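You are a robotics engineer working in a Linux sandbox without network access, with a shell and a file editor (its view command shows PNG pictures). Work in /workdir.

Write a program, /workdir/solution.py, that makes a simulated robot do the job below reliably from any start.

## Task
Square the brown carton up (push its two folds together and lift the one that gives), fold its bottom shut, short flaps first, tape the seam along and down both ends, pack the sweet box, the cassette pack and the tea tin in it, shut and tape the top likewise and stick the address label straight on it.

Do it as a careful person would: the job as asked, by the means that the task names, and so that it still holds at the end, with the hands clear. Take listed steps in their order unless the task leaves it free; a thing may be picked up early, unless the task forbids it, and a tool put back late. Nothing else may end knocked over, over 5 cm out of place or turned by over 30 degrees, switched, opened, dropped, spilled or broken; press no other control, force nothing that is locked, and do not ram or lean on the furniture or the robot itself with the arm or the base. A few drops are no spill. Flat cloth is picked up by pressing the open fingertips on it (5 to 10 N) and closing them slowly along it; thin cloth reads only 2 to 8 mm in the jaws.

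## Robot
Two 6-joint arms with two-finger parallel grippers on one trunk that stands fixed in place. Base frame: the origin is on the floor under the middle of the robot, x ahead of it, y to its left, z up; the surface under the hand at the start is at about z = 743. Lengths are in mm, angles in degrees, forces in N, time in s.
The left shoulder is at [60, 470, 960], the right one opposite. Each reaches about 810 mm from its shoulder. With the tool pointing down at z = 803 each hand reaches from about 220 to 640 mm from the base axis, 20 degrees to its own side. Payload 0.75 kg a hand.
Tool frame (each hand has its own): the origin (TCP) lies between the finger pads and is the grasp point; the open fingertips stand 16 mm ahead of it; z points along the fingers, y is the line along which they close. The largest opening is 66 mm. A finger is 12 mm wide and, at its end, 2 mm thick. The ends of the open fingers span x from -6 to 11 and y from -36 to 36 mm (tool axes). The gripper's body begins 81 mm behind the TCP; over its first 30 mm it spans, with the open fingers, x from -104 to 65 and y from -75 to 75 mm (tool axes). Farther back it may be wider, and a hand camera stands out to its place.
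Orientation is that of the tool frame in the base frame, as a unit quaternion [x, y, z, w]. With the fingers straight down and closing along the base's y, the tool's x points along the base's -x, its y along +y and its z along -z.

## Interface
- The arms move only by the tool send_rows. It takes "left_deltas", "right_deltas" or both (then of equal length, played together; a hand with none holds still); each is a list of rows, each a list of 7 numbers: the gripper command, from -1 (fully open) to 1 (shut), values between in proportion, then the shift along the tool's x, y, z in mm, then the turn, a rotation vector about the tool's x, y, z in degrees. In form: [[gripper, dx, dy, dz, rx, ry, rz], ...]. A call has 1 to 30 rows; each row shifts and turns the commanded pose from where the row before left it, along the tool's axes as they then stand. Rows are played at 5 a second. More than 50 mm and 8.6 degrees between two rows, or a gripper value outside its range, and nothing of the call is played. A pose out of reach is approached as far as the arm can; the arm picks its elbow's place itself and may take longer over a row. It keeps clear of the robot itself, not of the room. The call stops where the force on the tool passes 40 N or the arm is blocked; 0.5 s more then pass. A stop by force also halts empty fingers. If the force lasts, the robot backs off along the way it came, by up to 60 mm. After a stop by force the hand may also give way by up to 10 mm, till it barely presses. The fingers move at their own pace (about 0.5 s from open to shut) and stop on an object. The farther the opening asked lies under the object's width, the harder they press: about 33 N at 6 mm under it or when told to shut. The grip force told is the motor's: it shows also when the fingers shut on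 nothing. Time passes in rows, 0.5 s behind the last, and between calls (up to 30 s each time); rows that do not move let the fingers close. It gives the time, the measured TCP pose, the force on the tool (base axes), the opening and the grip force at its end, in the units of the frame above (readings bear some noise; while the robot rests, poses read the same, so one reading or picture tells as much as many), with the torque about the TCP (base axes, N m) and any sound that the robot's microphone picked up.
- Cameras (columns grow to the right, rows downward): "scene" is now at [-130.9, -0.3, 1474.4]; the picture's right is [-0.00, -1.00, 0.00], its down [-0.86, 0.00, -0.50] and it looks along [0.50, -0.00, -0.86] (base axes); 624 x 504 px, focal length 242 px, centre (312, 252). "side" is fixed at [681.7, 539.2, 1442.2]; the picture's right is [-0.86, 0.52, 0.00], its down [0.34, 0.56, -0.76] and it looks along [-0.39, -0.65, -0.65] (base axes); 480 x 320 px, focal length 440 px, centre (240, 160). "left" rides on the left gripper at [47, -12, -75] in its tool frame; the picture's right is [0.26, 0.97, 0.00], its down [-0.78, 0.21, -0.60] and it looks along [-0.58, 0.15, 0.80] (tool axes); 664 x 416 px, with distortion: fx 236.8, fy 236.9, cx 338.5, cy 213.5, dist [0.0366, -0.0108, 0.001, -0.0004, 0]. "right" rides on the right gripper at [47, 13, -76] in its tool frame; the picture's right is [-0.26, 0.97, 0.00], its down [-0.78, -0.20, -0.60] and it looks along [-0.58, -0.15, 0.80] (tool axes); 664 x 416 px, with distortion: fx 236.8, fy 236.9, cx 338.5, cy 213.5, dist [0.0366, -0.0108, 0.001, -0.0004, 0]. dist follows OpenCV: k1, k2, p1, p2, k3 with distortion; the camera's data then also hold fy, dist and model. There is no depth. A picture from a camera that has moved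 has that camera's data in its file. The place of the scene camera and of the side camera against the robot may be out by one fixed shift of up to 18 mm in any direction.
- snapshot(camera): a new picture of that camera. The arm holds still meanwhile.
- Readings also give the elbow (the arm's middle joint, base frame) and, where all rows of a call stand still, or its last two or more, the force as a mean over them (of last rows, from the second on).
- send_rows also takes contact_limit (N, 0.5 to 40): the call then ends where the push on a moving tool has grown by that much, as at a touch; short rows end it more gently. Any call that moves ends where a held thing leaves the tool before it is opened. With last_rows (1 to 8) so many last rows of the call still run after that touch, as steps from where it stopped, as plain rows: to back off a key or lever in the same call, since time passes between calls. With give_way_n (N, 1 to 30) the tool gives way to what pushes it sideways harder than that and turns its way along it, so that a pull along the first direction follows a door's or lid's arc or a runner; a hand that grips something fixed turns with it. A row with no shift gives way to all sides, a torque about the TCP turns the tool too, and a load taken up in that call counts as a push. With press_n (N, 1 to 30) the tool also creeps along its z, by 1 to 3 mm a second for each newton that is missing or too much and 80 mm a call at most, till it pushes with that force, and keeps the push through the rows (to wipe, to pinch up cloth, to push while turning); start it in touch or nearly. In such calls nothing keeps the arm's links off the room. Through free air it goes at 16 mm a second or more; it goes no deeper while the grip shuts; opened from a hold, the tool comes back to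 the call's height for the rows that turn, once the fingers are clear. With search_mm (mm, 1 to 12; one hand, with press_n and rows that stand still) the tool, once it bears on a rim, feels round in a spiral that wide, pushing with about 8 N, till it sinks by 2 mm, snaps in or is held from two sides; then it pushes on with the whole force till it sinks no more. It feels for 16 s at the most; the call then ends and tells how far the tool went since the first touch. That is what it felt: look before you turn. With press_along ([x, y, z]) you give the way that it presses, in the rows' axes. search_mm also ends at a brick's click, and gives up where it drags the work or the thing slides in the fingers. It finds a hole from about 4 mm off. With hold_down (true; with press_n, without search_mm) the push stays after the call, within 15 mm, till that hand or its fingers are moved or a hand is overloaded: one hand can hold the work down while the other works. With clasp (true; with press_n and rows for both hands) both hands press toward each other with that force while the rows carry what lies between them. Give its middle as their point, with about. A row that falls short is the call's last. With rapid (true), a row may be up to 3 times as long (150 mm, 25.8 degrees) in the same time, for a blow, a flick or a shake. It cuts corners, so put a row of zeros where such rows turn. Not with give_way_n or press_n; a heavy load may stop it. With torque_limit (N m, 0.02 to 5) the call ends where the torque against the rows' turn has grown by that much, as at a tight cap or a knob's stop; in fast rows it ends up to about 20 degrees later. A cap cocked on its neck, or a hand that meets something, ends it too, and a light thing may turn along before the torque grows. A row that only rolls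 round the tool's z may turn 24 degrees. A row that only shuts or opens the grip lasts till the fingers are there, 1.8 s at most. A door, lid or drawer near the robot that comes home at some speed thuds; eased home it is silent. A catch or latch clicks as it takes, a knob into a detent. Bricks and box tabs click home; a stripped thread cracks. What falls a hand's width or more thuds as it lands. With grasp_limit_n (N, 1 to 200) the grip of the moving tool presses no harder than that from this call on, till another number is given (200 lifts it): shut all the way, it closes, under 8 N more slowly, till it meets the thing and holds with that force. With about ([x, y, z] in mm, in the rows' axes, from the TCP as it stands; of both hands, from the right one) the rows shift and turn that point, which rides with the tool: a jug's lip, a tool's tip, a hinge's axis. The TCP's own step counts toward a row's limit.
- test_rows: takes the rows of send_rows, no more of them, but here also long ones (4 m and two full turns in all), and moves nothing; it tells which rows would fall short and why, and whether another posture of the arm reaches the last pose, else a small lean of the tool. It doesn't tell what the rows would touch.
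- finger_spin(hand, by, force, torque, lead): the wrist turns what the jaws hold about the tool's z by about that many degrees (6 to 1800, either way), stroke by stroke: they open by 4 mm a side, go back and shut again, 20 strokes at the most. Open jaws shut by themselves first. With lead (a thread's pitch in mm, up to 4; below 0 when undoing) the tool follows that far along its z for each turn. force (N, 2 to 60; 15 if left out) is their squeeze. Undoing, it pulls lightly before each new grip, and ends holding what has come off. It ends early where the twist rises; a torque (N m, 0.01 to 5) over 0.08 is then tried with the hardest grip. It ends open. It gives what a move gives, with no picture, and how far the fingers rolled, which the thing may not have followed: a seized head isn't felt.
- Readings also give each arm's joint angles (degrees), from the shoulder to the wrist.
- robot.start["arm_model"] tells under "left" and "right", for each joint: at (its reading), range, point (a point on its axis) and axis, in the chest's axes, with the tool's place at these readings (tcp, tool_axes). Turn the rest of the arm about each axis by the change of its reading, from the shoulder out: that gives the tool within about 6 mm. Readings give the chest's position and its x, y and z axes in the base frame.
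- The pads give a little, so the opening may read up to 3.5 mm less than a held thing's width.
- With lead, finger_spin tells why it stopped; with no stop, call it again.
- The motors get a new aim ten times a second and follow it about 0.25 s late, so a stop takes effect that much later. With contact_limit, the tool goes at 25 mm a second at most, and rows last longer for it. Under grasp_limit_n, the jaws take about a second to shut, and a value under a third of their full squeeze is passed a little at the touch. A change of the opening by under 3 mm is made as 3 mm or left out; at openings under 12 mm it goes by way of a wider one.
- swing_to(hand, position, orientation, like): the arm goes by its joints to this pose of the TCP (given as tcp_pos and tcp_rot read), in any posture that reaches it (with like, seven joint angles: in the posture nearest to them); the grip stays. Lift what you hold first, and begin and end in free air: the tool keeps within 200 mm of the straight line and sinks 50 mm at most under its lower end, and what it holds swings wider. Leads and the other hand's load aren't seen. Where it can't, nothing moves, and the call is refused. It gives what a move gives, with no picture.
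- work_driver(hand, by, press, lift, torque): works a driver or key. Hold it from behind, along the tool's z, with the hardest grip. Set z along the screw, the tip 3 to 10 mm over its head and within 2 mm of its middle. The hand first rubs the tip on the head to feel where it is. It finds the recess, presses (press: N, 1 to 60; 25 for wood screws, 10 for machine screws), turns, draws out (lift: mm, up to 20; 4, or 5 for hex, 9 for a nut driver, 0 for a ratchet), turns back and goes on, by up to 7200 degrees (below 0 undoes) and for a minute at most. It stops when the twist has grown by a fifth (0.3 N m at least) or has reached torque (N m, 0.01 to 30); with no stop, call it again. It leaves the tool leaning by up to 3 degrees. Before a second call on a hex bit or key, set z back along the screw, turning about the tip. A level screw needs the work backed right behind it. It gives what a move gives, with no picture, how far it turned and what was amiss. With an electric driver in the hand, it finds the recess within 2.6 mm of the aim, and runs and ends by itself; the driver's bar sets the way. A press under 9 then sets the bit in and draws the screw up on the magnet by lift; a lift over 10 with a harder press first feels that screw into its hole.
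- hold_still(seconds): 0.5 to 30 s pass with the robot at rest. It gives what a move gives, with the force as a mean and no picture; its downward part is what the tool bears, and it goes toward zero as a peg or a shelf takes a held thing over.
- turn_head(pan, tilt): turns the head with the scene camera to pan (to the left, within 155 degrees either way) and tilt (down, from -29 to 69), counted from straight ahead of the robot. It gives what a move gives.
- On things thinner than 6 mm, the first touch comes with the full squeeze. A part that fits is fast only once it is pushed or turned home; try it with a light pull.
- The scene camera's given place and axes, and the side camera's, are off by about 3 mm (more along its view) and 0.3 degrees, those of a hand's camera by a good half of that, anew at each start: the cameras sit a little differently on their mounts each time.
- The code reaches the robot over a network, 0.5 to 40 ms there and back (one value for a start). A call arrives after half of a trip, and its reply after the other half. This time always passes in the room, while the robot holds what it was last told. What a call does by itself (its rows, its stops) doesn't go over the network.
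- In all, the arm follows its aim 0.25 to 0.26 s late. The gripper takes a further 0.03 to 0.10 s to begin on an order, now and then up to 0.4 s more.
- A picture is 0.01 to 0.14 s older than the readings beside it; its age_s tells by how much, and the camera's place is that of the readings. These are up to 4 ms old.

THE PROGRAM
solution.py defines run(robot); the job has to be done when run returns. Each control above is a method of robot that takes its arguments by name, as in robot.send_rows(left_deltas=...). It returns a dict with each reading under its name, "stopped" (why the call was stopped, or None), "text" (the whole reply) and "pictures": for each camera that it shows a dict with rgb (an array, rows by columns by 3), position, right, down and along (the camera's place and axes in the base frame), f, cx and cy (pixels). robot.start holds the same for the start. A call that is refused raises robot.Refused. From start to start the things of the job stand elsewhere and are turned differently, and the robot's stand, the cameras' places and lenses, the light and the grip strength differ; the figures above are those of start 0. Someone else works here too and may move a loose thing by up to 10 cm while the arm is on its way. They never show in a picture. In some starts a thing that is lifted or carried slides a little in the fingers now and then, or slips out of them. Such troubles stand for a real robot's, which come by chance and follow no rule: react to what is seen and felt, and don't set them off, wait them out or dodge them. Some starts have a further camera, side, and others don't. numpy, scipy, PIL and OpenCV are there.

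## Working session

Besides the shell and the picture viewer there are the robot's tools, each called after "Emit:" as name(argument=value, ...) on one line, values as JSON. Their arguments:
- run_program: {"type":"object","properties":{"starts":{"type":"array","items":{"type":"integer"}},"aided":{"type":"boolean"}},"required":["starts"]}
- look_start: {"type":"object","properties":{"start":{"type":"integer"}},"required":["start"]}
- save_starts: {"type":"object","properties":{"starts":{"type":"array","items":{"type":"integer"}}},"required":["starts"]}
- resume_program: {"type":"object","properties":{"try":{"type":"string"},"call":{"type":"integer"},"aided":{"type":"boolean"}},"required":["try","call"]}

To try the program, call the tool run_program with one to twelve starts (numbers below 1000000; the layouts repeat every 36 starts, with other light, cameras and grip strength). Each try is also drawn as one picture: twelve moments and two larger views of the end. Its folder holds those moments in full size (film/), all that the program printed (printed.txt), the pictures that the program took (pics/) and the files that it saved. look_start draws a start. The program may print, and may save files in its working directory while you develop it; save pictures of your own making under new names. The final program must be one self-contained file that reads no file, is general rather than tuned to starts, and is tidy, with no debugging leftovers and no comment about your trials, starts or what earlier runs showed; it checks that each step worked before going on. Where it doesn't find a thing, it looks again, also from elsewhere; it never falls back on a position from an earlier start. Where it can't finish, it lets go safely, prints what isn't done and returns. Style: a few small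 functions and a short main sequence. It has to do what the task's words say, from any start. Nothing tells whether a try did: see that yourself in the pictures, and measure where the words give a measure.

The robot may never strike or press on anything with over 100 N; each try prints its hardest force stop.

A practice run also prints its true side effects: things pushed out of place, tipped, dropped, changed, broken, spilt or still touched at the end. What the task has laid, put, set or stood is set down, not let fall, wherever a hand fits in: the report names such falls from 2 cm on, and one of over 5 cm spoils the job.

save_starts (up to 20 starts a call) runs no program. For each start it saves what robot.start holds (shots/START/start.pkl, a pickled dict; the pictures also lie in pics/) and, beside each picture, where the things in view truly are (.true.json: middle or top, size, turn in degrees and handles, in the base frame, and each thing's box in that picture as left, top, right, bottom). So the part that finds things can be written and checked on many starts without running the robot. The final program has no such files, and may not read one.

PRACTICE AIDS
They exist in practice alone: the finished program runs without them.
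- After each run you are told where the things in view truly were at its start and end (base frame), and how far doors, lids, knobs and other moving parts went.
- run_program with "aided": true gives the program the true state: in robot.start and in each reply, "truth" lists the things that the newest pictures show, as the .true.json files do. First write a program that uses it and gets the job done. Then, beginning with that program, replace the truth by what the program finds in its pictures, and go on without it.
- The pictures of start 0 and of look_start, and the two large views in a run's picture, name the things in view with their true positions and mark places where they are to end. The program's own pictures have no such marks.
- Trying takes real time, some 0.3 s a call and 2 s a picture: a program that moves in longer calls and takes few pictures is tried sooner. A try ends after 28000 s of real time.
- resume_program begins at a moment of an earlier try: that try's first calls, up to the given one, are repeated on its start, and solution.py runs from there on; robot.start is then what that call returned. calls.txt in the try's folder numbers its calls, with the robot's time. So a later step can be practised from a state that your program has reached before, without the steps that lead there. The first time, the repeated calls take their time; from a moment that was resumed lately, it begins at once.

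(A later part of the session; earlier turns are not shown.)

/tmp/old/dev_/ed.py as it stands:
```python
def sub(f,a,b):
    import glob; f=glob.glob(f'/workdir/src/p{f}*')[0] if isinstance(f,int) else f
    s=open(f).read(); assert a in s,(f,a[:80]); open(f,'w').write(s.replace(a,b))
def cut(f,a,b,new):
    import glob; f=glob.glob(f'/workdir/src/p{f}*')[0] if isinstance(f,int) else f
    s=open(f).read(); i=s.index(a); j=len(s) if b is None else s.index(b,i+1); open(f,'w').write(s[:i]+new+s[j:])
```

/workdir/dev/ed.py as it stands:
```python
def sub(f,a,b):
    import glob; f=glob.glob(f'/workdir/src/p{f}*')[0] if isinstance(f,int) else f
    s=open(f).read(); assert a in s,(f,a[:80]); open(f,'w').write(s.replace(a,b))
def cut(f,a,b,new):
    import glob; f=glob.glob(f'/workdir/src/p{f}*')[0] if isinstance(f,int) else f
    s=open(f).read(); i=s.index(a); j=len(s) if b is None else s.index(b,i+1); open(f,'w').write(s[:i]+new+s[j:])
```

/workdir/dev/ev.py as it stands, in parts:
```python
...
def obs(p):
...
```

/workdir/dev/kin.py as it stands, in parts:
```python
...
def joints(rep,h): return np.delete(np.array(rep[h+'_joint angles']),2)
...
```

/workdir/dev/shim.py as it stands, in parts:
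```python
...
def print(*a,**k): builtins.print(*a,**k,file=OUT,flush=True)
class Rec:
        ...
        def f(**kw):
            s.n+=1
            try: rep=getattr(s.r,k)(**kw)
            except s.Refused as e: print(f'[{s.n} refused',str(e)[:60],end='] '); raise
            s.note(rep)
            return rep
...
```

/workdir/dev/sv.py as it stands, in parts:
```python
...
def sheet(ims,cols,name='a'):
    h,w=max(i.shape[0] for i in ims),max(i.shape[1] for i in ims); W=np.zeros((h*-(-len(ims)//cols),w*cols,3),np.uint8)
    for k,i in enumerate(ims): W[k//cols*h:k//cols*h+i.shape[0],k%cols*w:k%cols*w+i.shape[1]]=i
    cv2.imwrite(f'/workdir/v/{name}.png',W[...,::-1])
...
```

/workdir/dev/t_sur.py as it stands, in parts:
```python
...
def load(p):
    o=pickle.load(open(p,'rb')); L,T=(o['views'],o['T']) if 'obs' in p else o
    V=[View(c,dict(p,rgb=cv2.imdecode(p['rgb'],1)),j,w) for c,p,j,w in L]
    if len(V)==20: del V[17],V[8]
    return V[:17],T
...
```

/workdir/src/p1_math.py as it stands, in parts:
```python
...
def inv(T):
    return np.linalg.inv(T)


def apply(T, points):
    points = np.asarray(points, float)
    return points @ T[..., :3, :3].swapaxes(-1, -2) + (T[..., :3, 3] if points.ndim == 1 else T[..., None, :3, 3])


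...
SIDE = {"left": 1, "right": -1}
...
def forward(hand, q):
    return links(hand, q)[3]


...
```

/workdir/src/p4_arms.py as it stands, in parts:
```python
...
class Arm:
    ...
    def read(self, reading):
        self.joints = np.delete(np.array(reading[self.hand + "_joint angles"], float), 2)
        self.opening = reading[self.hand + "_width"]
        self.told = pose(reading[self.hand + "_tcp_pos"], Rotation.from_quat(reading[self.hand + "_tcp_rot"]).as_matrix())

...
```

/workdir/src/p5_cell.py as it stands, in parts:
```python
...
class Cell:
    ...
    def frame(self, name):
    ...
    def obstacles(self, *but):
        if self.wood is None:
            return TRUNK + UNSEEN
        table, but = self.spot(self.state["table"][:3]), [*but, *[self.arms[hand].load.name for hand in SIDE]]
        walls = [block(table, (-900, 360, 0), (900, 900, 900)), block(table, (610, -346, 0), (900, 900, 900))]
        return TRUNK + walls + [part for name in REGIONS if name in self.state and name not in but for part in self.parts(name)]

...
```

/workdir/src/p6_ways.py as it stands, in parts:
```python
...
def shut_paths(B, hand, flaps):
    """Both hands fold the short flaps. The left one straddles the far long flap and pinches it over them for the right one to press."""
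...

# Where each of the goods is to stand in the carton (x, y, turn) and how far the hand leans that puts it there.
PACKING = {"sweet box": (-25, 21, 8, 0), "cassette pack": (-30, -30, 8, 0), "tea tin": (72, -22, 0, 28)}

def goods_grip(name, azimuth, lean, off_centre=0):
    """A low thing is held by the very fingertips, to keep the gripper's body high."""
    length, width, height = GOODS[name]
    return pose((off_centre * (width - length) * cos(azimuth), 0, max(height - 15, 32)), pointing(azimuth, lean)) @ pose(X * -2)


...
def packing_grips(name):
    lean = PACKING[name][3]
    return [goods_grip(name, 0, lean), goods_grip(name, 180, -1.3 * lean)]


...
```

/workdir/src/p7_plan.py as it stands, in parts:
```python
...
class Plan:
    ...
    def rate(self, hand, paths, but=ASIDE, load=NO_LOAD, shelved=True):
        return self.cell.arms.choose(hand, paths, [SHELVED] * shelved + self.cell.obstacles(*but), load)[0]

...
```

Emit:
run_program(starts=[2011,2227,381,369,372,383,385,363,382,378,374,366], aided=true)

```text
start 2011: the program ran to its end; ended at 1153 s after 566 calls; force stops 1, the hardest at 48 N; side effects: sweet box was let fall 4 cm into its place; picture: runs/130_start2011/film.png
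truly, at the start (base frame, mm): brown carton middle [544.0, 108.0, 740.0], turned -68.0 degrees; sweet box middle [336.0, 203.0, 756.0], turned 40.0 degrees; brown carton inside top [500.0, 91.0, 817.0], turned -68.0 degrees; cassette pack middle [261.0, 269.0, 773.0], turned -90.0 degrees; tea tin middle [403.0, 465.0, 773.0], turned 90.0 degrees; address label middle [443.0, 356.0, 813.0], turned -52.0 degrees; brown carton left bottom flap middle [449.0, 108.0, 746.0], turned to 0.0 degrees (shut 90.0, open 0.0); brown carton front bottom flap middle [459.0, 74.0, 740.0], turned to 0.0 degrees (shut 90.0, open 0.0); label feeder middle [473.0, 379.0, 776.0], turned -52.0 degrees; brown carton back bottom flap middle [515.0, -65.0, 749.0], turned to 0.0 degrees (shut 90.0, open 0.0); brown carton left wall middle [530.0, 141.0, 746.0], turned to 2.0 degrees (shut 90.0, open 0.0); brown carton back wall middle [600.0, -31.0, 749.0], turned to 178.0 degrees (shut 90.0, open 0.0); brown carton left top flap middle [612.0, 174.0, 746.0], turned to 0.0 degrees (shut 90.0, open 0.0); brown carton front top flap middle [628.0, 143.0, 740.0], turned to 0.0 degrees (shut 90.0, open 0.0)
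truly, at the end (base frame, mm): brown carton middle [535.0, -25.0, 793.0], turned -39.0 degrees; address label middle [510.0, -61.0, 848.0], turned -130.0 degrees; label feeder middle [473.0, 379.0, 776.0], turned -52.0 degrees
truly, parts that move: brown carton left bottom flap turns from 90 (shut) to 0 (open) degrees: 0 at the start, 0 to 160.2 on the way, 89.7 at the end; brown carton front bottom flap turns from 90 (shut) to 0 (open) degrees: 0 at the start, 0 to 90.5 on the way, 90 at the end; brown carton back bottom flap turns from 90 (shut) to 0 (open) degrees: 0 at the start, 0 to 90.5 on the way, 90 at the end; brown carton left wall turns from 90 (shut) to 0 (open) degrees: 2 at the start, 2 to 135 on the way, 90.8 at the end; brown carton back wall turns from 90 (shut) to 0 (open) degrees: 178 at the start, 45 to 178 on the way, 89.2 at the end; brown carton left top flap turns from 90 (shut) to 0 (open) degrees: 0 at the start, -1.3 to 95.9 on the way, 89.9 at the end; brown carton front top flap turns from 90 (shut) to 0 (open) degrees: 0 at the start, -92.2 to 90.3 on the way, 90.3 at the end; brown carton back top flap turns from 90 (shut) to 0 (open) degrees: 0 at the start, -98.7 to 90.3 on the way, 90.2 at the end

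start 2227: the program ran to its end; ended at 1126 s after 551 calls; force stops 0; side effects: sweet box was let fall 4 cm into its place; picture: runs/130_start2227/film.png
truly, at the start (base frame, mm): brown carton middle [544.0, 109.0, 732.0], turned -68.0 degrees; sweet box middle [336.0, 203.0, 748.0], turned 40.0 degrees; brown carton inside top [500.0, 91.0, 809.0], turned -68.0 degrees; cassette pack middle [261.0, 270.0, 765.0], turned -90.0 degrees; tea tin middle [403.0, 465.0, 765.0], turned 90.0 degrees; address label middle [443.0, 356.0, 805.0], turned -52.0 degrees; label feeder middle [473.0, 379.0, 768.0], turned -52.0 degrees; brown carton front bottom flap middle [459.0, 74.0, 732.0], turned to 0.0 degrees (shut 90.0, open 0.0); brown carton left bottom flap middle [449.0, 108.0, 739.0], turned to 0.0 degrees (shut 90.0, open 0.0); brown carton back bottom flap middle [515.0, -65.0, 741.0], turned to 0.0 degrees (shut 90.0, open 0.0); brown carton left wall middle [530.0, 141.0, 739.0], turned to 2.0 degrees (shut 90.0, open 0.0); brown carton back wall middle [600.0, -30.0, 741.0], turned to 178.0 degrees (shut 90.0, open 0.0); brown carton left top flap middle [612.0, 174.0, 739.0], turned to 0.0 degrees (shut 90.0, open 0.0); brown carton front top flap middle [628.0, 143.0, 732.0], turned to 0.0 degrees (shut 90.0, open 0.0); brown carton back top flap middle [685.0, 4.0, 741.0], turned to 0.0 degrees (shut 90.0, open 0.0)
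truly, at the end (base frame, mm): brown carton middle [511.0, -1.0, 785.0], turned -42.0 degrees; address label middle [487.0, -38.0, 840.0], turned -131.0 degrees; label feeder middle [473.0, 379.0, 768.0], turned -52.0 degrees
truly, parts that move: brown carton front bottom flap turns from 90 (shut) to 0 (open) degrees: 0 at the start, 0 to 90.7 on the way, 90 at the end; brown carton left bottom flap turns from 90 (shut) to 0 (open) degrees: 0 at the start, 0 to 159.1 on the way, 89.7 at the end; brown carton back bottom flap turns from 90 (shut) to 0 (open) degrees: 0 at the start, 0 to 90.6 on the way, 90 at the end; brown carton left wall turns from 90 (shut) to 0 (open) degrees: 2 at the start, 2 to 135 on the way, 89.7 at the end; brown carton back wall turns from 90 (shut) to 0 (open) degrees: 178 at the start, 45 to 178 on the way, 90.3 at the end; brown carton left top flap turns from 90 (shut) to 0 (open) degrees: 0 at the start, -1.5 to 93.9 on the way, 89.9 at the end; brown carton front top flap turns from 90 (shut) to 0 (open) degrees: 0 at the start, -91.8 to 90.3 on the way, 90.3 at the end; brown carton back top flap turns from 90 (shut) to 0 (open) degrees: 0 at the start, -98.1 to 90.3 on the way, 90.2 at the end

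start 381: the program ran to its end; ended at 1062 s after 531 calls; force stops 0; side effects: none; picture: runs/130_start381/film.png
truly, at the start (base frame, mm): sweet box middle [389.0, -47.0, 764.0], turned 100.0 degrees; brown carton inside top [540.0, -257.0, 824.0], turned -83.0 degrees; cassette pack middle [341.0, 137.0, 781.0], turned -122.0 degrees; tea tin middle [634.0, 230.0, 781.0], turned 72.0 degrees; address label middle [480.0, 30.0, 821.0], turned -83.0 degrees; brown carton left bottom flap middle [495.0, -227.0, 754.0], turned to 0.0 degrees (shut 90.0, open 0.0); brown carton front bottom flap middle [496.0, -262.0, 747.0], turned to 0.0 degrees (shut 90.0, open 0.0); brown carton back bottom flap middle [513.0, -411.0, 756.0], turned to 0.0 degrees (shut 90.0, open 0.0); brown carton left wall middle [582.0, -217.0, 754.0], turned to 2.0 degrees (shut 90.0, open 0.0); brown carton back wall middle [604.0, -400.0, 756.0], turned to 178.0 degrees (shut 90.0, open 0.0); label feeder middle [517.0, 35.0, 783.0], turned -83.0 degrees; brown carton left top flap middle [669.0, -207.0, 754.0], turned to 0.0 degrees (shut 90.0, open 0.0); brown carton front top flap middle [677.0, -241.0, 747.0], turned to 0.0 degrees (shut 90.0, open 0.0)
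truly, at the end (base frame, mm): brown carton middle [459.0, -50.0, 800.0], turned -40.0 degrees; address label middle [428.0, -83.0, 855.0], turned -130.0 degrees; red tape gun middle [598.0, -605.0, 775.0], turned 27.0 degrees; brown carton back wall middle [359.0, -167.0, 800.0], turned to 89.3 degrees (shut 90.0, open 0.0); brown carton back top flap middle [383.0, -137.0, 854.0], turned to 90.2 degrees (shut 90.0, open 0.0); brown carton right top flap middle [466.0, -155.0, 850.0], turned to 90.0 degrees (shut 90.0, open 0.0)
truly, parts that move: brown carton left bottom flap turns from 90 (shut) to 0 (open) degrees: 0 at the start, 0 to 161.4 on the way, 89.7 at the end; brown carton front bottom flap turns from 90 (shut) to 0 (open) degrees: 0 at the start, -0.2 to 91 on the way, 90 at the end; brown carton back bottom flap turns from 90 (shut) to 0 (open) degrees: 0 at the start, -0.8 to 91.1 on the way, 90 at the end; brown carton left wall turns from 90 (shut) to 0 (open) degrees: 2 at the start, 2 to 135 on the way, 90.7 at the end; brown carton back wall turns from 90 (shut) to 0 (open) degrees: 178 at the start, 45 to 178 on the way, 89.3 at the end; brown carton left top flap turns from 90 (shut) to 0 (open) degrees: 0 at the start, -0.8 to 90.1 on the way, 90 at the end; brown carton front top flap turns from 90 (shut) to 0 (open) degrees: 0 at the start, -93.7 to 90.3 on the way, 90.3 at the end; brown carton back top flap turns from 90 (shut) to 0 (open) degrees: 0 at the start, -102.3 to 90.3 on the way, 90.2 at the end

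start 369: the program ran to its end; ended at 1211 s after 563 calls; force stops 0; side effects: none; picture: runs/130_start369/film.png
truly, at the start (base frame, mm): brown carton middle [302.0, -318.0, 738.0], turned -73.0 degrees; sweet box middle [380.0, -128.0, 754.0], turned -10.0 degrees; brown carton inside top [257.0, -332.0, 815.0], turned -73.0 degrees; cassette pack middle [360.0, 113.0, 771.0], turned 176.0 degrees; tea tin middle [334.0, -1.0, 771.0], turned 135.0 degrees; address label middle [485.0, -13.0, 811.0], turned -96.0 degrees; label feeder middle [523.0, -17.0, 774.0], turned -96.0 degrees; brown carton back top flap middle [432.0, -436.0, 747.0], turned to 0.0 degrees (shut 90.0, open 0.0); brown carton left top flap middle [376.0, -260.0, 745.0], turned to 0.0 degrees (shut 90.0, open 0.0); brown carton back wall middle [345.0, -462.0, 747.0], turned to 178.0 degrees (shut 90.0, open 0.0); brown carton leaflet middle [631.0, -397.0, 869.0], turned -105.0 degrees; brown carton left wall middle [292.0, -285.0, 745.0], turned to 2.0 degrees (shut 90.0, open 0.0); brown carton back bottom flap middle [257.0, -488.0, 747.0], turned to 0.0 degrees (shut 90.0, open 0.0); brown carton front top flap middle [390.0, -292.0, 738.0], turned to 0.0 degrees (shut 90.0, open 0.0); brown carton left bottom flap middle [208.0, -310.0, 745.0], turned to 0.0 degrees (shut 90.0, open 0.0); red tape gun middle [287.0, -727.0, 765.0], turned -6.0 degrees
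truly, at the end (base frame, mm): brown carton middle [461.0, -118.0, 791.0], turned -41.0 degrees; address label middle [433.0, -150.0, 846.0], turned -129.0 degrees; red tape gun middle [289.0, -732.0, 765.0], turned -8.0 degrees; brown carton back top flap middle [383.0, -203.0, 844.0], turned to 90.2 degrees (shut 90.0, open 0.0); brown carton back wall middle [358.0, -232.0, 791.0], turned to 89.2 degrees (shut 90.0, open 0.0); brown carton right top flap middle [465.0, -223.0, 841.0], turned to 89.9 degrees (shut 90.0, open 0.0); brown carton leaflet middle [631.0, -397.0, 869.0], turned -105.0 degrees; brown carton right wall middle [494.0, -249.0, 791.0], turned to 90.8 degrees (shut 90.0, open 0.0); brown carton front top flap middle [436.0, -147.0, 844.0], turned to 90.2 degrees (shut 90.0, open 0.0); brown carton left top flap middle [354.0, -127.0, 841.0], turned to 89.9 degrees (shut 90.0, open 0.0)
truly, parts that move: brown carton back top flap turns from 90 (shut) to 0 (open) degrees: 0 at the start, -104.2 to 90.3 on the way, 90.2 at the end; brown carton left top flap turns from 90 (shut) to 0 (open) degrees: 0 at the start, 0 to 90 on the way, 89.9 at the end; brown carton back wall turns from 90 (shut) to 0 (open) degrees: 178 at the start, 45 to 178 on the way, 89.2 at the end; brown carton left wall turns from 90 (shut) to 0 (open) degrees: 2 at the start, 2 to 135 on the way, 90.8 at the end; brown carton back bottom flap turns from 90 (shut) to 0 (open) degrees: 0 at the start, 0 to 90.6 on the way, 90 at the end; brown carton front top flap turns from 90 (shut) to 0 (open) degrees: 0 at the start, -90.2 to 90.3 on the way, 90.2 at the end; brown carton left bottom flap turns from 90 (shut) to 0 (open) degrees: 0 at the start, 0 to 160.7 on the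 way, 89.7 at the end; brown carton front bottom flap turns from 90 (shut) to 0 (open) degrees: 0 at the start, 0 to 90.7 on the way, 90.2 at the end

start 372: the program ran to its end; ended at 1135 s after 553 calls; force stops 0; side effects: none; picture: runs/130_start372/film.png
truly, at the start (base frame, mm): brown carton middle [492.0, -234.0, 743.0], turned -96.0 degrees; sweet box middle [455.0, 33.0, 759.0], turned 91.0 degrees; brown carton inside top [445.0, -229.0, 820.0], turned -96.0 degrees; cassette pack middle [317.0, 76.0, 776.0], turned 38.0 degrees; tea tin middle [453.0, 212.0, 776.0], turned 169.0 degrees; address label middle [543.0, 39.0, 816.0], turned -96.0 degrees; brown carton front bottom flap middle [401.0, -224.0, 743.0], turned to 0.0 degrees (shut 90.0, open 0.0); brown carton left bottom flap middle [409.0, -189.0, 750.0], turned to 0.0 degrees (shut 90.0, open 0.0); brown carton back bottom flap middle [385.0, -373.0, 752.0], turned to 0.0 degrees (shut 90.0, open 0.0); brown carton left wall middle [496.0, -199.0, 750.0], turned to 2.0 degrees (shut 90.0, open 0.0); brown carton back wall middle [476.0, -383.0, 752.0], turned to 178.0 degrees (shut 90.0, open 0.0); label feeder middle [581.0, 34.0, 779.0], turned -96.0 degrees; brown carton left top flap middle [583.0, -208.0, 750.0], turned to 0.0 degrees (shut 90.0, open 0.0); brown carton front top flap middle [583.0, -244.0, 743.0], turned to 0.0 degrees (shut 90.0, open 0.0); brown carton back top flap middle [567.0, -393.0, 752.0], turned to 0.0 degrees (shut 90.0, open 0.0); brown carton leaflet middle [745.0, -317.0, 874.0], turned -97.0 degrees
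truly, at the end (base frame, mm): brown carton middle [455.0, -99.0, 796.0], turned -38.0 degrees; address label middle [428.0, -135.0, 851.0], turned -129.0 degrees; red tape gun middle [373.0, -588.0, 770.0], turned -7.0 degrees; brown carton back top flap middle [383.0, -189.0, 849.0], turned to 90.2 degrees (shut 90.0, open 0.0); brown carton back wall middle [359.0, -219.0, 796.0], turned to 89.5 degrees (shut 90.0, open 0.0); brown carton right top flap middle [465.0, -204.0, 846.0], turned to 89.9 degrees (shut 90.0, open 0.0); brown carton right wall middle [495.0, -228.0, 796.0], turned to 90.5 degrees (shut 90.0, open 0.0); brown carton left top flap middle [349.0, -114.0, 846.0], turned to 89.9 degrees (shut 90.0, open 0.0); brown carton front top flap middle [432.0, -129.0, 849.0], turned to 90.3 degrees (shut 90.0, open 0.0)
truly, parts that move: brown carton front bottom flap turns from 90 (shut) to 0 (open) degrees: 0 at the start, 0 to 90.6 on the way, 90 at the end; brown carton left bottom flap turns from 90 (shut) to 0 (open) degrees: 0 at the start, 0 to 162 on the way, 89.7 at the end; brown carton back bottom flap turns from 90 (shut) to 0 (open) degrees: 0 at the start, -0.1 to 90.6 on the way, 90 at the end; brown carton left wall turns from 90 (shut) to 0 (open) degrees: 2 at the start, 2 to 135 on the way, 90.5 at the end; brown carton back wall turns from 90 (shut) to 0 (open) degrees: 178 at the start, 45 to 178 on the way, 89.5 at the end; brown carton left top flap turns from 90 (shut) to 0 (open) degrees: 0 at the start, 0 to 94.8 on the way, 89.9 at the end; brown carton front top flap turns from 90 (shut) to 0 (open) degrees: 0 at the start, -91.7 to 90.3 on the way, 90.3 at the end; brown carton back top flap turns from 90 (shut) to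 0 (open) degrees: 0 at the start, -102.6 to 90.3 on the way, 90.2 at the end

start 383: the program ran to its end; ended at 1070 s after 525 calls; force stops 0; side effects: none; picture: runs/130_start383/film.png
truly, at the start (base frame, mm): sweet box middle [377.0, -45.0, 768.0], turned 10.0 degrees; brown carton inside top [468.0, -182.0, 828.0], turned -85.0 degrees; cassette pack middle [298.0, 101.0, 785.0], turned 62.0 degrees; tea tin middle [457.0, 91.0, 785.0], turned 88.0 degrees; address label middle [546.0, 34.0, 825.0], turned -82.0 degrees; label feeder middle [584.0, 39.0, 787.0], turned -82.0 degrees; brown carton left bottom flap middle [424.0, -150.0, 758.0], turned to 0.0 degrees (shut 90.0, open 0.0); brown carton front bottom flap middle [424.0, -186.0, 751.0], turned to 0.0 degrees (shut 90.0, open 0.0); brown carton back bottom flap middle [436.0, -335.0, 760.0], turned to 0.0 degrees (shut 90.0, open 0.0); brown carton left wall middle [512.0, -143.0, 758.0], turned to 2.0 degrees (shut 90.0, open 0.0); brown carton right bottom flap middle [443.0, -370.0, 754.0], turned to -0.0 degrees (shut 90.0, open 0.0); brown carton back wall middle [527.0, -327.0, 760.0], turned to 178.0 degrees (shut 90.0, open 0.0); brown carton left top flap middle [599.0, -136.0, 758.0], turned to 0.0 degrees (shut 90.0, open 0.0); brown carton right wall middle [530.0, -363.0, 754.0], turned to 2.0 degrees (shut 90.0, open 0.0); brown carton front top flap middle [606.0, -170.0, 751.0], turned to 0.0 degrees (shut 90.0, open 0.0); brown carton back top flap middle [618.0, -320.0, 760.0], turned to 0.0 degrees (shut 90.0, open 0.0)
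truly, at the end (base frame, mm): brown carton middle [457.0, -99.0, 804.0], turned -39.0 degrees; address label middle [432.0, -127.0, 859.0], turned -129.0 degrees; brown carton back top flap middle [383.0, -188.0, 858.0], turned to 90.2 degrees (shut 90.0, open 0.0); brown carton back wall middle [358.0, -217.0, 804.0], turned to 89.4 degrees (shut 90.0, open 0.0); red tape gun middle [532.0, -615.0, 779.0], turned 17.0 degrees; brown carton right top flap middle [465.0, -204.0, 854.0], turned to 89.9 degrees (shut 90.0, open 0.0); brown carton right wall middle [494.0, -229.0, 804.0], turned to 90.6 degrees (shut 90.0, open 0.0); brown carton left top flap middle [350.0, -112.0, 854.0], turned to 89.9 degrees (shut 90.0, open 0.0); brown carton front top flap middle [433.0, -129.0, 857.0], turned to 90.3 degrees (shut 90.0, open 0.0)
truly, parts that move: brown carton left bottom flap turns from 90 (shut) to 0 (open) degrees: 0 at the start, 0 to 160.9 on the way, 89.7 at the end; brown carton front bottom flap turns from 90 (shut) to 0 (open) degrees: 0 at the start, -0.7 to 91.2 on the way, 90 at the end; brown carton back bottom flap turns from 90 (shut) to 0 (open) degrees: 0 at the start, -1.5 to 91.2 on the way, 90 at the end; brown carton left wall turns from 90 (shut) to 0 (open) degrees: 2 at the start, 2 to 135 on the way, 90.6 at the end; brown carton right bottom flap turns from 90 (shut) to 0 (open) degrees: -0 at the start, -0 to 159.8 on the way, 89.7 at the end; brown carton back wall turns from 90 (shut) to 0 (open) degrees: 178 at the start, 45 to 178 on the way, 89.4 at the end; brown carton left top flap turns from 90 (shut) to 0 (open) degrees: 0 at the start, 0 to 90 on the way, 89.9 at the end; brown carton right wall turns from 90 (shut) to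 0 (open) degrees: 2 at the start, 2 to 135 on the way, 90.6 at the end

start 385: the program ran to its end; ended at 1055 s after 526 calls; force stops 0; side effects: none; picture: runs/130_start385/film.png
truly, at the start (base frame, mm): brown carton middle [471.0, -12.0, 749.0], turned -89.0 degrees; sweet box middle [412.0, 379.0, 766.0], turned -68.0 degrees; brown carton inside top [424.0, -13.0, 826.0], turned -89.0 degrees; cassette pack middle [334.0, 143.0, 783.0], turned 17.0 degrees; tea tin middle [302.0, 329.0, 783.0], turned 2.0 degrees; address label middle [473.0, 218.0, 823.0], turned -94.0 degrees; label feeder middle [511.0, 216.0, 785.0], turned -94.0 degrees; brown carton left bottom flap middle [383.0, 21.0, 756.0], turned to 0.0 degrees (shut 90.0, open 0.0); brown carton front bottom flap middle [380.0, -14.0, 749.0], turned to 0.0 degrees (shut 90.0, open 0.0); brown carton back bottom flap middle [384.0, -164.0, 759.0], turned to 0.0 degrees (shut 90.0, open 0.0); brown carton left wall middle [470.0, 23.0, 756.0], turned to 2.0 degrees (shut 90.0, open 0.0); brown carton back wall middle [475.0, -162.0, 759.0], turned to 178.0 degrees (shut 90.0, open 0.0); brown carton left top flap middle [558.0, 25.0, 756.0], turned to 0.0 degrees (shut 90.0, open 0.0); brown carton front top flap middle [563.0, -10.0, 749.0], turned to 0.0 degrees (shut 90.0, open 0.0); brown carton back top flap middle [566.0, -160.0, 759.0], turned to 0.0 degrees (shut 90.0, open 0.0)
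truly, at the end (base frame, mm): brown carton middle [456.0, -60.0, 803.0], turned -42.0 degrees; address label middle [432.0, -96.0, 858.0], turned -134.0 degrees; red tape gun middle [455.0, -380.0, 777.0], turned 10.0 degrees; brown carton back top flap middle [377.0, -144.0, 856.0], turned to 90.2 degrees (shut 90.0, open 0.0); brown carton back wall middle [352.0, -173.0, 803.0], turned to 89.3 degrees (shut 90.0, open 0.0); brown carton right top flap middle [459.0, -165.0, 852.0], turned to 89.9 degrees (shut 90.0, open 0.0); brown carton right wall middle [487.0, -192.0, 803.0], turned to 90.7 degrees (shut 90.0, open 0.0)
truly, parts that move: brown carton left bottom flap turns from 90 (shut) to 0 (open) degrees: 0 at the start, 0 to 164.4 on the way, 89.7 at the end; brown carton front bottom flap turns from 90 (shut) to 0 (open) degrees: 0 at the start, 0 to 90.8 on the way, 90.2 at the end; brown carton back bottom flap turns from 90 (shut) to 0 (open) degrees: 0 at the start, 0 to 91 on the way, 90 at the end; brown carton left wall turns from 90 (shut) to 0 (open) degrees: 2 at the start, 2 to 135 on the way, 90.7 at the end; brown carton back wall turns from 90 (shut) to 0 (open) degrees: 178 at the start, 45 to 178 on the way, 89.3 at the end; brown carton left top flap turns from 90 (shut) to 0 (open) degrees: 0 at the start, 0 to 95.8 on the way, 89.9 at the end; brown carton front top flap turns from 90 (shut) to 0 (open) degrees: 0 at the start, -93.7 to 90.3 on the way, 90.3 at the end; brown carton back top flap turns from 90 (shut) to 0 (open) degrees: 0 at the start, -99.9 to 90.3 on the way, 90.2 at the end

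start 363: the program ran to its end; ended at 1071 s after 521 calls; force stops 0; side effects: none; picture: runs/130_start363/film.png
truly, at the start (base frame, mm): brown carton middle [474.0, -254.0, 746.0], turned -84.0 degrees; sweet box middle [475.0, 122.0, 762.0], turned 168.0 degrees; brown carton inside top [427.0, -259.0, 823.0], turned -84.0 degrees; cassette pack middle [375.0, 34.0, 779.0], turned -7.0 degrees; tea tin middle [309.0, -66.0, 779.0], turned 129.0 degrees; address label middle [525.0, -34.0, 819.0], turned -77.0 degrees; brown carton front bottom flap middle [383.0, -263.0, 746.0], turned to 0.0 degrees (shut 90.0, open 0.0); brown carton left bottom flap middle [384.0, -228.0, 752.0], turned to 0.0 degrees (shut 90.0, open 0.0); label feeder middle [562.0, -26.0, 782.0], turned -77.0 degrees; brown carton back bottom flap middle [398.0, -413.0, 755.0], turned to 0.0 degrees (shut 90.0, open 0.0); brown carton left wall middle [471.0, -219.0, 752.0], turned to 2.0 degrees (shut 90.0, open 0.0); brown carton back wall middle [489.0, -404.0, 755.0], turned to 178.0 degrees (shut 90.0, open 0.0); brown carton left top flap middle [558.0, -211.0, 752.0], turned to 0.0 degrees (shut 90.0, open 0.0); brown carton front top flap middle [565.0, -245.0, 746.0], turned to 0.0 degrees (shut 90.0, open 0.0); brown carton back top flap middle [580.0, -395.0, 755.0], turned to 0.0 degrees (shut 90.0, open 0.0); red tape gun middle [493.0, -612.0, 773.0], turned 11.0 degrees
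truly, at the end (base frame, mm): brown carton middle [428.0, -114.0, 799.0], turned -42.0 degrees; address label middle [399.0, -145.0, 854.0], turned -132.0 degrees; red tape gun middle [499.0, -616.0, 773.0], turned 11.0 degrees; brown carton back top flap middle [349.0, -198.0, 852.0], turned to 90.2 degrees (shut 90.0, open 0.0); brown carton right top flap middle [431.0, -219.0, 848.0], turned to 89.9 degrees (shut 90.0, open 0.0); brown carton back wall middle [324.0, -227.0, 799.0], turned to 89.2 degrees (shut 90.0, open 0.0); brown carton right wall middle [459.0, -245.0, 799.0], turned to 90.8 degrees (shut 90.0, open 0.0); brown carton front top flap middle [402.0, -142.0, 852.0], turned to 90.3 degrees (shut 90.0, open 0.0); brown carton left top flap middle [320.0, -122.0, 848.0], turned to 89.9 degrees (shut 90.0, open 0.0)
truly, parts that move: brown carton front bottom flap turns from 90 (shut) to 0 (open) degrees: 0 at the start, -0.3 to 90.9 on the way, 90 at the end; brown carton left bottom flap turns from 90 (shut) to 0 (open) degrees: 0 at the start, 0 to 163.1 on the way, 89.7 at the end; brown carton back bottom flap turns from 90 (shut) to 0 (open) degrees: 0 at the start, -1.4 to 90.9 on the way, 90 at the end; brown carton left wall turns from 90 (shut) to 0 (open) degrees: 2 at the start, 2 to 135 on the way, 90.8 at the end; brown carton back wall turns from 90 (shut) to 0 (open) degrees: 178 at the start, 45 to 178 on the way, 89.2 at the end; brown carton left top flap turns from 90 (shut) to 0 (open) degrees: 0 at the start, 0 to 92.9 on the way, 89.9 at the end; brown carton front top flap turns from 90 (shut) to 0 (open) degrees: 0 at the start, -92.2 to 90.3 on the way, 90.3 at the end; brown carton back top flap turns from 90 (shut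) to 0 (open) degrees: 0 at the start, -100.8 to 90.3 on the way, 90.2 at the end

start 382: the program ran to its end; ended at 1118 s after 541 calls; force stops 0; side effects: none; picture: runs/130_start382/film.png
truly, at the start (base frame, mm): sweet box middle [414.0, -7.0, 765.0], turned -6.0 degrees; brown carton inside top [396.0, -197.0, 825.0], turned -98.0 degrees; cassette pack middle [493.0, 200.0, 782.0], turned -109.0 degrees; tea tin middle [574.0, 147.0, 782.0], turned 122.0 degrees; address label middle [598.0, 23.0, 822.0], turned -98.0 degrees; brown carton left bottom flap middle [361.0, -156.0, 755.0], turned to 0.0 degrees (shut 90.0, open 0.0); brown carton front bottom flap middle [352.0, -190.0, 748.0], turned to 0.0 degrees (shut 90.0, open 0.0); brown carton left wall middle [448.0, -168.0, 755.0], turned to 2.0 degrees (shut 90.0, open 0.0); brown carton back bottom flap middle [332.0, -339.0, 758.0], turned to 0.0 degrees (shut 90.0, open 0.0); brown carton back wall middle [422.0, -351.0, 758.0], turned to 178.0 degrees (shut 90.0, open 0.0); brown carton left top flap middle [534.0, -180.0, 755.0], turned to 0.0 degrees (shut 90.0, open 0.0); brown carton front top flap middle [533.0, -216.0, 748.0], turned to 0.0 degrees (shut 90.0, open 0.0); brown carton back top flap middle [513.0, -364.0, 758.0], turned to 0.0 degrees (shut 90.0, open 0.0)
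truly, at the end (base frame, mm): brown carton middle [452.0, -78.0, 802.0], turned -38.0 degrees; address label middle [428.0, -107.0, 857.0], turned -128.0 degrees; red tape gun middle [413.0, -598.0, 776.0], turned 2.0 degrees; brown carton back top flap middle [380.0, -168.0, 855.0], turned to 90.2 degrees (shut 90.0, open 0.0); brown carton back wall middle [356.0, -198.0, 802.0], turned to 89.2 degrees (shut 90.0, open 0.0); brown carton right top flap middle [463.0, -183.0, 851.0], turned to 89.9 degrees (shut 90.0, open 0.0); brown carton right wall middle [492.0, -207.0, 802.0], turned to 90.8 degrees (shut 90.0, open 0.0)
truly, parts that move: brown carton left bottom flap turns from 90 (shut) to 0 (open) degrees: 0 at the start, 0 to 163.4 on the way, 89.7 at the end; brown carton front bottom flap turns from 90 (shut) to 0 (open) degrees: 0 at the start, -1.4 to 90.8 on the way, 90 at the end; brown carton left wall turns from 90 (shut) to 0 (open) degrees: 2 at the start, 2 to 135 on the way, 90.8 at the end; brown carton back bottom flap turns from 90 (shut) to 0 (open) degrees: 0 at the start, -1.4 to 90.7 on the way, 90 at the end; brown carton back wall turns from 90 (shut) to 0 (open) degrees: 178 at the start, 45 to 178 on the way, 89.2 at the end; brown carton left top flap turns from 90 (shut) to 0 (open) degrees: 0 at the start, 0 to 92.3 on the way, 89.9 at the end; brown carton front top flap turns from 90 (shut) to 0 (open) degrees: 0 at the start, -90.8 to 90.3 on the way, 90.3 at the end; brown carton back top flap turns from 90 (shut) to 0 (open) degrees: 0 at the start, -104.1 to 90.3 on the way, 90.2 at the end

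start 378: the program ran to its end; ended at 1082 s after 536 calls; force stops 0; side effects: none; picture: runs/130_start378/film.png
truly, at the start (base frame, mm): brown carton middle [324.0, -134.0, 739.0], turned -80.0 degrees; sweet box middle [392.0, 78.0, 755.0], turned 1.0 degrees; brown carton inside top [278.0, -142.0, 816.0], turned -80.0 degrees; cassette pack middle [334.0, 205.0, 772.0], turned -168.0 degrees; tea tin middle [532.0, 314.0, 772.0], turned -45.0 degrees; address label middle [541.0, 151.0, 812.0], turned -109.0 degrees; label feeder middle [577.0, 139.0, 775.0], turned -109.0 degrees; brown carton left wall middle [318.0, -99.0, 745.0], turned to 2.0 degrees (shut 90.0, open 0.0); brown carton left bottom flap middle [232.0, -114.0, 745.0], turned to 0.0 degrees (shut 90.0, open 0.0); brown carton front bottom flap middle [234.0, -150.0, 739.0], turned to 0.0 degrees (shut 90.0, open 0.0); brown carton left top flap middle [404.0, -84.0, 745.0], turned to 0.0 degrees (shut 90.0, open 0.0); brown carton front top flap middle [414.0, -118.0, 739.0], turned to 0.0 degrees (shut 90.0, open 0.0); brown carton back wall middle [350.0, -282.0, 748.0], turned to 178.0 degrees (shut 90.0, open 0.0); brown carton back bottom flap middle [260.0, -297.0, 748.0], turned to 0.0 degrees (shut 90.0, open 0.0); brown carton back top flap middle [440.0, -266.0, 748.0], turned to 0.0 degrees (shut 90.0, open 0.0); red tape gun middle [386.0, -463.0, 766.0], turned 28.0 degrees
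truly, at the end (base frame, mm): brown carton middle [459.0, -52.0, 792.0], turned -39.0 degrees; address label middle [436.0, -85.0, 847.0], turned -129.0 degrees; red tape gun middle [386.0, -462.0, 766.0], turned 26.0 degrees; brown carton back top flap middle [385.0, -141.0, 845.0], turned to 90.2 degrees (shut 90.0, open 0.0); brown carton back wall middle [362.0, -170.0, 792.0], turned to 89.1 degrees (shut 90.0, open 0.0); brown carton right top flap middle [468.0, -156.0, 841.0], turned to 90.0 degrees (shut 90.0, open 0.0)
truly, parts that move: brown carton left wall turns from 90 (shut) to 0 (open) degrees: 2 at the start, 2 to 135 on the way, 90.9 at the end; brown carton left bottom flap turns from 90 (shut) to 0 (open) degrees: 0 at the start, 0 to 162.9 on the way, 89.7 at the end; brown carton front bottom flap turns from 90 (shut) to 0 (open) degrees: 0 at the start, 0 to 91 on the way, 90 at the end; brown carton left top flap turns from 90 (shut) to 0 (open) degrees: 0 at the start, 0 to 96 on the way, 90 at the end; brown carton front top flap turns from 90 (shut) to 0 (open) degrees: 0 at the start, -89.8 to 90.3 on the way, 90.3 at the end; brown carton back wall turns from 90 (shut) to 0 (open) degrees: 178 at the start, 45 to 178 on the way, 89.1 at the end; brown carton back bottom flap turns from 90 (shut) to 0 (open) degrees: 0 at the start, 0 to 91.1 on the way, 90 at the end; brown carton back top flap turns from 90 (shut) to 0 (open) degrees: 0 at the start, -101.4 to 90.3 on the way, 90.2 at the end

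start 374: the program ran to its end; ended at 1016 s after 487 calls; force stops 0; side effects: none; picture: runs/130_start374/film.png
truly, at the start (base frame, mm): brown carton middle [332.0, -266.0, 743.0], turned -92.0 degrees; sweet box middle [373.0, -13.0, 759.0], turned -170.0 degrees; brown carton inside top [285.0, -264.0, 820.0], turned -92.0 degrees; cassette pack middle [429.0, 81.0, 776.0], turned -171.0 degrees; tea tin middle [347.0, 237.0, 776.0], turned 58.0 degrees; address label middle [576.0, 74.0, 816.0], turned -112.0 degrees; label feeder middle [611.0, 60.0, 779.0], turned -112.0 degrees; brown carton left wall middle [334.0, -230.0, 750.0], turned to 2.0 degrees (shut 90.0, open 0.0); brown carton left bottom flap middle [246.0, -227.0, 750.0], turned to 0.0 degrees (shut 90.0, open 0.0); brown carton left top flap middle [421.0, -234.0, 750.0], turned to 0.0 degrees (shut 90.0, open 0.0); brown carton front bottom flap middle [241.0, -262.0, 743.0], turned to 0.0 degrees (shut 90.0, open 0.0); brown carton front top flap middle [424.0, -269.0, 743.0], turned to 0.0 degrees (shut 90.0, open 0.0); brown carton back wall middle [327.0, -415.0, 752.0], turned to 178.0 degrees (shut 90.0, open 0.0); brown carton back bottom flap middle [236.0, -412.0, 752.0], turned to 0.0 degrees (shut 90.0, open 0.0); brown carton back top flap middle [418.0, -419.0, 752.0], turned to 0.0 degrees (shut 90.0, open 0.0)
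truly, at the end (base frame, mm): brown carton middle [453.0, -71.0, 796.0], turned -41.0 degrees; address label middle [376.0, -152.0, 851.0], turned -133.0 degrees; red tape gun middle [448.0, -608.0, 770.0], turned 1.0 degrees; brown carton back top flap middle [375.0, -156.0, 849.0], turned to 90.2 degrees (shut 90.0, open 0.0); brown carton back wall middle [349.0, -185.0, 796.0], turned to 89.2 degrees (shut 90.0, open 0.0); brown carton right top flap middle [457.0, -176.0, 846.0], turned to 89.9 degrees (shut 90.0, open 0.0); brown carton right wall middle [485.0, -202.0, 796.0], turned to 90.8 degrees (shut 90.0, open 0.0)
truly, parts that move: brown carton left wall turns from 90 (shut) to 0 (open) degrees: 2 at the start, 2 to 135 on the way, 90.8 at the end; brown carton left bottom flap turns from 90 (shut) to 0 (open) degrees: 0 at the start, 0 to 164 on the way, 89.7 at the end; brown carton left top flap turns from 90 (shut) to 0 (open) degrees: 0 at the start, 0 to 90.8 on the way, 89.9 at the end; brown carton front bottom flap turns from 90 (shut) to 0 (open) degrees: 0 at the start, 0 to 91.2 on the way, 90 at the end; brown carton front top flap turns from 90 (shut) to 0 (open) degrees: 0 at the start, -90.4 to 90.3 on the way, 90.2 at the end; brown carton back wall turns from 90 (shut) to 0 (open) degrees: 178 at the start, 45 to 178 on the way, 89.2 at the end; brown carton back bottom flap turns from 90 (shut) to 0 (open) degrees: 0 at the start, 0 to 91.2 on the way, 90 at the end; brown carton back top flap turns from 90 (shut) to 0 (open) degrees: 0 at the start, -104 to 90.3 on the way, 90.2 at the end

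start 366: the program ran to its end; ended at 1183 s after 598 calls; force stops 0; side effects: none; picture: runs/130_start366/film.png
truly, at the start (base frame, mm): brown carton middle [472.0, -102.0, 747.0], turned -114.0 degrees; sweet box middle [343.0, 151.0, 763.0], turned 77.0 degrees; brown carton inside top [429.0, -83.0, 824.0], turned -114.0 degrees; cassette pack middle [528.0, 166.0, 780.0], turned 12.0 degrees; tea tin middle [500.0, 90.0, 780.0], turned -102.0 degrees; address label middle [621.0, 80.0, 820.0], turned -94.0 degrees; brown carton back bottom flap middle [328.0, -203.0, 756.0], turned to 0.0 degrees (shut 90.0, open 0.0); brown carton back wall middle [411.0, -240.0, 756.0], turned to 178.0 degrees (shut 90.0, open 0.0); brown carton front bottom flap middle [389.0, -65.0, 747.0], turned to 0.0 degrees (shut 90.0, open 0.0); brown carton left bottom flap middle [406.0, -35.0, 753.0], turned to 0.0 degrees (shut 90.0, open 0.0); brown carton left wall middle [486.0, -70.0, 753.0], turned to 2.0 degrees (shut 90.0, open 0.0); brown carton back top flap middle [495.0, -276.0, 756.0], turned to 0.0 degrees (shut 90.0, open 0.0); brown carton front top flap middle [556.0, -139.0, 747.0], turned to 0.0 degrees (shut 90.0, open 0.0); brown carton left top flap middle [566.0, -106.0, 753.0], turned to 0.0 degrees (shut 90.0, open 0.0); label feeder middle [659.0, 77.0, 783.0], turned -94.0 degrees; brown carton leaflet middle [800.0, -222.0, 878.0], turned -90.0 degrees
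truly, at the end (base frame, mm): brown carton middle [459.0, -49.0, 800.0], turned -39.0 degrees; address label middle [434.0, -83.0, 855.0], turned -130.0 degrees; red tape gun middle [512.0, -563.0, 774.0], turned -8.0 degrees; brown carton back wall middle [360.0, -167.0, 800.0], turned to 89.3 degrees (shut 90.0, open 0.0); brown carton back top flap middle [384.0, -137.0, 853.0], turned to 90.2 degrees (shut 90.0, open 0.0); brown carton right top flap middle [467.0, -154.0, 849.0], turned to 90.0 degrees (shut 90.0, open 0.0)
truly, parts that move: brown carton back bottom flap turns from 90 (shut) to 0 (open) degrees: 0 at the start, -1.5 to 90.7 on the way, 90 at the end; brown carton back wall turns from 90 (shut) to 0 (open) degrees: 178 at the start, 45 to 178 on the way, 89.3 at the end; brown carton front bottom flap turns from 90 (shut) to 0 (open) degrees: 0 at the start, -1 to 90.7 on the way, 90 at the end; brown carton left bottom flap turns from 90 (shut) to 0 (open) degrees: 0 at the start, 0 to 161.6 on the way, 89.7 at the end; brown carton left wall turns from 90 (shut) to 0 (open) degrees: 2 at the start, 2 to 135 on the way, 90.7 at the end; brown carton back top flap turns from 90 (shut) to 0 (open) degrees: 0 at the start, -101.8 to 90.3 on the way, 90.2 at the end; brown carton front top flap turns from 90 (shut) to 0 (open) degrees: 0 at the start, -93 to 90.3 on the way, 90.3 at the end; brown carton left top flap turns from 90 (shut) to 0 (open) degrees: 0 at the start, 0 to 94 on the way, 90 at the end
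```

```bash
cd /workdir; ./o2 130 | sed -E 's/\[[0-9]+ refused \] //g; s/[0-9]+:(roll|tuck|survey|park)@[0-9]+ //g; s/r\([-0-9 ]+\) //g' | cut -c1-620; cat > /tmp/a.py <<'E'
exec(open('/workdir/dev/ev.py').read())
ims=[]
for s in (2011,2227,378):
  JL=pickle.load(open(f'/workdir/runs/130_start{s}/joints.pkl','rb'))
  for p in sorted(glob.glob(f'/workdir/runs/130_start{s}/obs*.pkl')):
    o=pickle.load(open(p,'rb'))
    if o['step']==15: last=p
  o,C,V=obs(last); B=C.frame('carton'); t=o['T']['sweet box']; print(s,f(C.state['carton']),f(apply(inv(B),t['centre'])),t['yaw'],t.get('tilt')); ims.append(V[1].rgb)
  for h,n,st,w,F,sent,q,meant,way,l in JL:
    if o['call']-6<=n<=o['call'] and not l and h=='right': print('  ',n,f(q),f((inv(B)@forward(h,meant+C.state[h]))[:3,3]),f((inv(B)@forward(h,q+C.state[h]))[:3,3]),f((inv(B)@forward(h,q+C.state[h]))[:3,0],1))
sheet(ims,3)
E
timeout 100 python3 /tmp/a.py
```

```text
== 130_start363
plan 3 8:square@127 [o16 cart moved 25] t99 t96 11:tape@179 19:tape@398 cpu 83 t 1071.0 
== 130_start366
cass(2 -6 -1) tea (1 -5 0) tape(-4 -7 -1) feed(0 -7 0) cart(-4 -4 -1) leaf(-3 -10 -1) plan 5 8:square@139 [o19 cart moved 31] t105 t102 11:tape@200 [247 left] FAILED the tape gun is not where it should be fetch_gun bring approach [seek 0.81 None] [seek 1.04 None] o31 sought tape (494 -632 10 0) None [501.0, -626.0, 774.0] 10.0 0 o36 held tape slid (-2 2 -3) err (8 -2 -8) o37 held tape slid (0 1 4) err (-4 9 -10) 19:tape@460 o70 held tape slid (1 -1 -2) err (10 -4 -7) o71 held tape slid (-5 2 3) err (-6 7 -8) cpu 108 t 1182.5 
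== 130_start369
plan 3 2:shelve@67 o5 sweet (362 -113 170) err (18 -13 0 0) FAILED the sweet box is not where it should be shelve pick rise [seek 0.55 None] [seek 0.92 None] o6 sought sweet (324 -87 164 0) None [322.0, -87.0, 754.0] -15.0 0 t90 t90 11:tape@227 [flaps (88 91 90 94) (88 90 90 76)] o34 carto (89) (91 90 91 98) (415 -108 -41) err (0) (1 0 2 -22) (-4 0 0 0) cpu 97 t 1210.5 
== 130_start372
plan 6 t96 t96 11:tape@189 [flaps (88 96 90 92) (88 96 90 76)] cpu 85 t 1135.1 
== 130_start374
cass(2 4 0) tea (0 4 0) tape(5 3 0) feed(2 4 0) cart(4 6 0) plan 5 t90 t93 11:tape@163 o28 held tape slid (3 -3 4) err (8 -5 1) 19:tape@377 [flaps (88 91 90 90) (88 88 90 68)] o58 carto (89) (90 88 90 90) (401 -128 -41) err (1) (1 0 -3 -22) (-1 3 0 0) 22:label@448 cpu 75 t 1015.8 
== 130_start378
tea (4 -2 0) leaf(-1 -4 0) plan 6 t90 t93 11:tape@190 [flaps (89 98 91 95) (89 95 91 72)] o30 carto (90) (91 95 91 102) (414 -106 -41) err (0) (1 0 4 -29) (-2 -2 -1 0) cpu 81 t 1082.3 
== 130_start381
plan -1 8:square@141 [o18 cart moved 29] [186 left] t105 t99 cpu 101 t 1062.1 
== 130_start382
tape(7 4 0) plan 5 7:drag@107 [o12 cart moved 42] 8:square@143 [o18 cart moved 30] t90 t90 11:tape@193 [flaps (88 94 90 95) (88 92 90 78)] o30 carto (89) (91 92 91 100) (414 -109 -42) err (-1) (1 0 4 -22) (-2 4 0 0) cpu 83 t 1117.7 
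== 130_start383
plan 7 8:square@126 [o16 cart moved 29] t99 t102 cpu 87 t 1069.8 
== 130_start385
plan 2 7:drag@115 [o14 cart moved 25] 8:square@141 o18 carto (92) (0 0 0 0) (331 -88 -89) err (-6) (0 0 -0 0) (3 18 0 0) o19 carto (92) (0 0 0 0) (331 -88 -89) err (-5) (0 0 -0 0) (2 17 0 0) t90 t84 19:tape@408 [flaps (88 89 90 90) (88 89 90 122)] o62 carto (89) (90 90 90 90) (405 -118 -42) err (1) (0 -1 -2 32) (-4 1 -1 0) cpu 82 t 1055.2 
== 130_start2011
tape(4 -1 -1) leaf(81 29 4) plan -7 t81 t87 18:bend@399 !! 410  25 (right hand):  at 48 N (the r [-0.1, 1.9, 0.4] [1.3, 0.8, 1.3] FAILED  25 (right hand):  bend fold follow o59 carto (89) (-55 50 -2 42) (472 -124 -52) err (1) (-4 -51 -50 -40) (3 1 3 0) o60 carto (89) (-55 50 -2 42) (472 -124 -52) err (1) (-6 -51 -49 -40) (6 -1 1 0) 19:tape@438 o70 held tape slid (-15 -1 9) err (3 -2 -2) 22:label@525 cpu 127 t 1153.2 
== 130_start2227
leaf(16 3 0) plan -7 t87 t93 11:tape@211 [flaps (89 92 90 95) (89 90 90 54)] o33 carto (89) (91 90 91 96) (464 -57 -43) err (1) (2 0 2 -42) (0 -3 0 0) 22:label@512 cpu 125 t 1125.6 
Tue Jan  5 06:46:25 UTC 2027
2011 (487 -94 -43 0) (-32 30 -32) 147.0 0
   358 (43 59 39 3 79 -107) (-24 21 -13) (-31 30 21) (1.0 0.2 -0.0)
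   359 (43 59 39 3 79 -107) (-24 21 -13) (-31 30 22) (1.0 0.2 -0.0)
   360 (42 41 51 2 88 -107) (-14 -25 139) (-13 -24 138) (1.0 0.1 0.0)
2227 (462 -72 -44 0) (-34 30 -33) 146.0 0
   365 (47 60 40 3 78 -102) (-25 21 -13) (-33 29 18) (1.0 0.2 -0.0)
   366 (47 60 40 3 77 -102) (-25 21 -13) (-34 30 17) (1.0 0.2 -0.0)
   367 (46 41 54 2 86 -102) (-15 -25 139) (-15 -25 138) (1.0 0.1 0.0)
378 (409 -122 -43 0) (-30 24 -25) 145.0 2
   344 (48 44 75 0 58 85) (-25 22 -16) (-27 23 -11) (-1.0 -0.1 -0.0)
   345 (48 44 75 0 58 85) (-25 22 -16) (-27 23 -11) (-1.0 -0.1 -0.0)
   346 (47 25 80 0 74 83) (-15 -24 136) (-13 -22 134) (-1.0 -0.1 -0.0)
```

```bash
cd /workdir && python3 - <<'E'
exec(open('dev/ed.py').read())
sub(6,'''and how far the hand leans that puts it there.
PACKING = {"sweet box": (-25, 21, 8, 0), "cassette pack": (-30, -30, 8, 0), "tea tin": (72, -22, 0, 28)}''','''and how the hand fits in with it (azimuth, lean).
PACKING = {"sweet box": (-25, 21, 8, [(0, 0)]), "cassette pack": (-30, -30, 8, [(0, 0)]), "tea tin": (72, -22, 0, [(0, 28), (180, -36)])}''')
sub(6,'''    lean = PACKING[name][3]
    return [goods_grip(name, 0, lean), goods_grip(name, 180, -1.3 * lean)]''','''    return [goods_grip(name, *hold) for hold in PACKING[name][3]]''')
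E
cat > /tmp/a.py <<'E'
exec(open('/workdir/dev/ev.py').read())
ims=[]
for s in (2011,):
  JL=pickle.load(open(f'/workdir/runs/130_start{s}/joints.pkl','rb'))
  for h,n,st,w,F,sent,q,meant,way,l in JL:
    if st==18 and 404<n<436 and not l and h=='right': print(n,f(q),end=' ')
o,C,V=obs('130_2011/58'); C.state.update(o['after']['state']); print(f(C.state['carton']),f(C.state['flaps']),o['true']); B=C.frame('carton')
for h in SIDE:
    P=list(shut_paths(B,h,C.state['flaps'])); print(h,f([C.arms.rate(h,p,C.obstacles('table','carton'))[0] for p in P]))
ims=[cv2.resize(V[0].rgb[110:300,190:440],None,fx=2.2,fy=2.2),V[2].rgb]
p=sorted(glob.glob('/workdir/runs/130_start2011/pics/*scene.png')); print(len(p),[x[-14:-10] for x in p][-40:])
sheet(ims,3)
E
timeout 100 python3 /tmp/a.py
```

```text
408 (18 38 82 57 55 -107) 409 (21 36 68 49 64 -89) 413 (23 40 66 57 58 -94) 415 (23 35 60 52 63 -86) 418 (-12 -36 126 4 70 -7) 422 (14 41 61 38 72 -89) 427 (12 34 73 39 66 -92) 431 (20 32 89 45 50 -94) 432 (23 33 70 36 64 -77) 433 (24 40 74 41 53 -84) 435 (24 35 67 36 64 -76) (484 -100 -45 0) (-57 -2 -51 2) {'square': array([91.2]), 'flaps': array([-55.3,   0.2, -51.2,  -0.6]), 'carton': array([ 483.5, -100.3,  -45.4,    0. ])}
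left (6 7 9 -0 -6 -13 11 8 10)
right (-12 10 -22 -11 11 -23 -13 5 -21)
82 ['/349', '/355', '/361', '/367', '/373', '/380', '/383', '/387', '/392', '/398', '/401', '/405', '/410', '/417', '/420', '/424', '/431', '/437', '/449', '/454', '/462', '/468', '/474', '/480', '/486', '/491', '/495', '/501', '/509', '/512', '/526', '/530', '/538', '/543', '/550', '/556', '/568', '/585', '/590', '/593']
```

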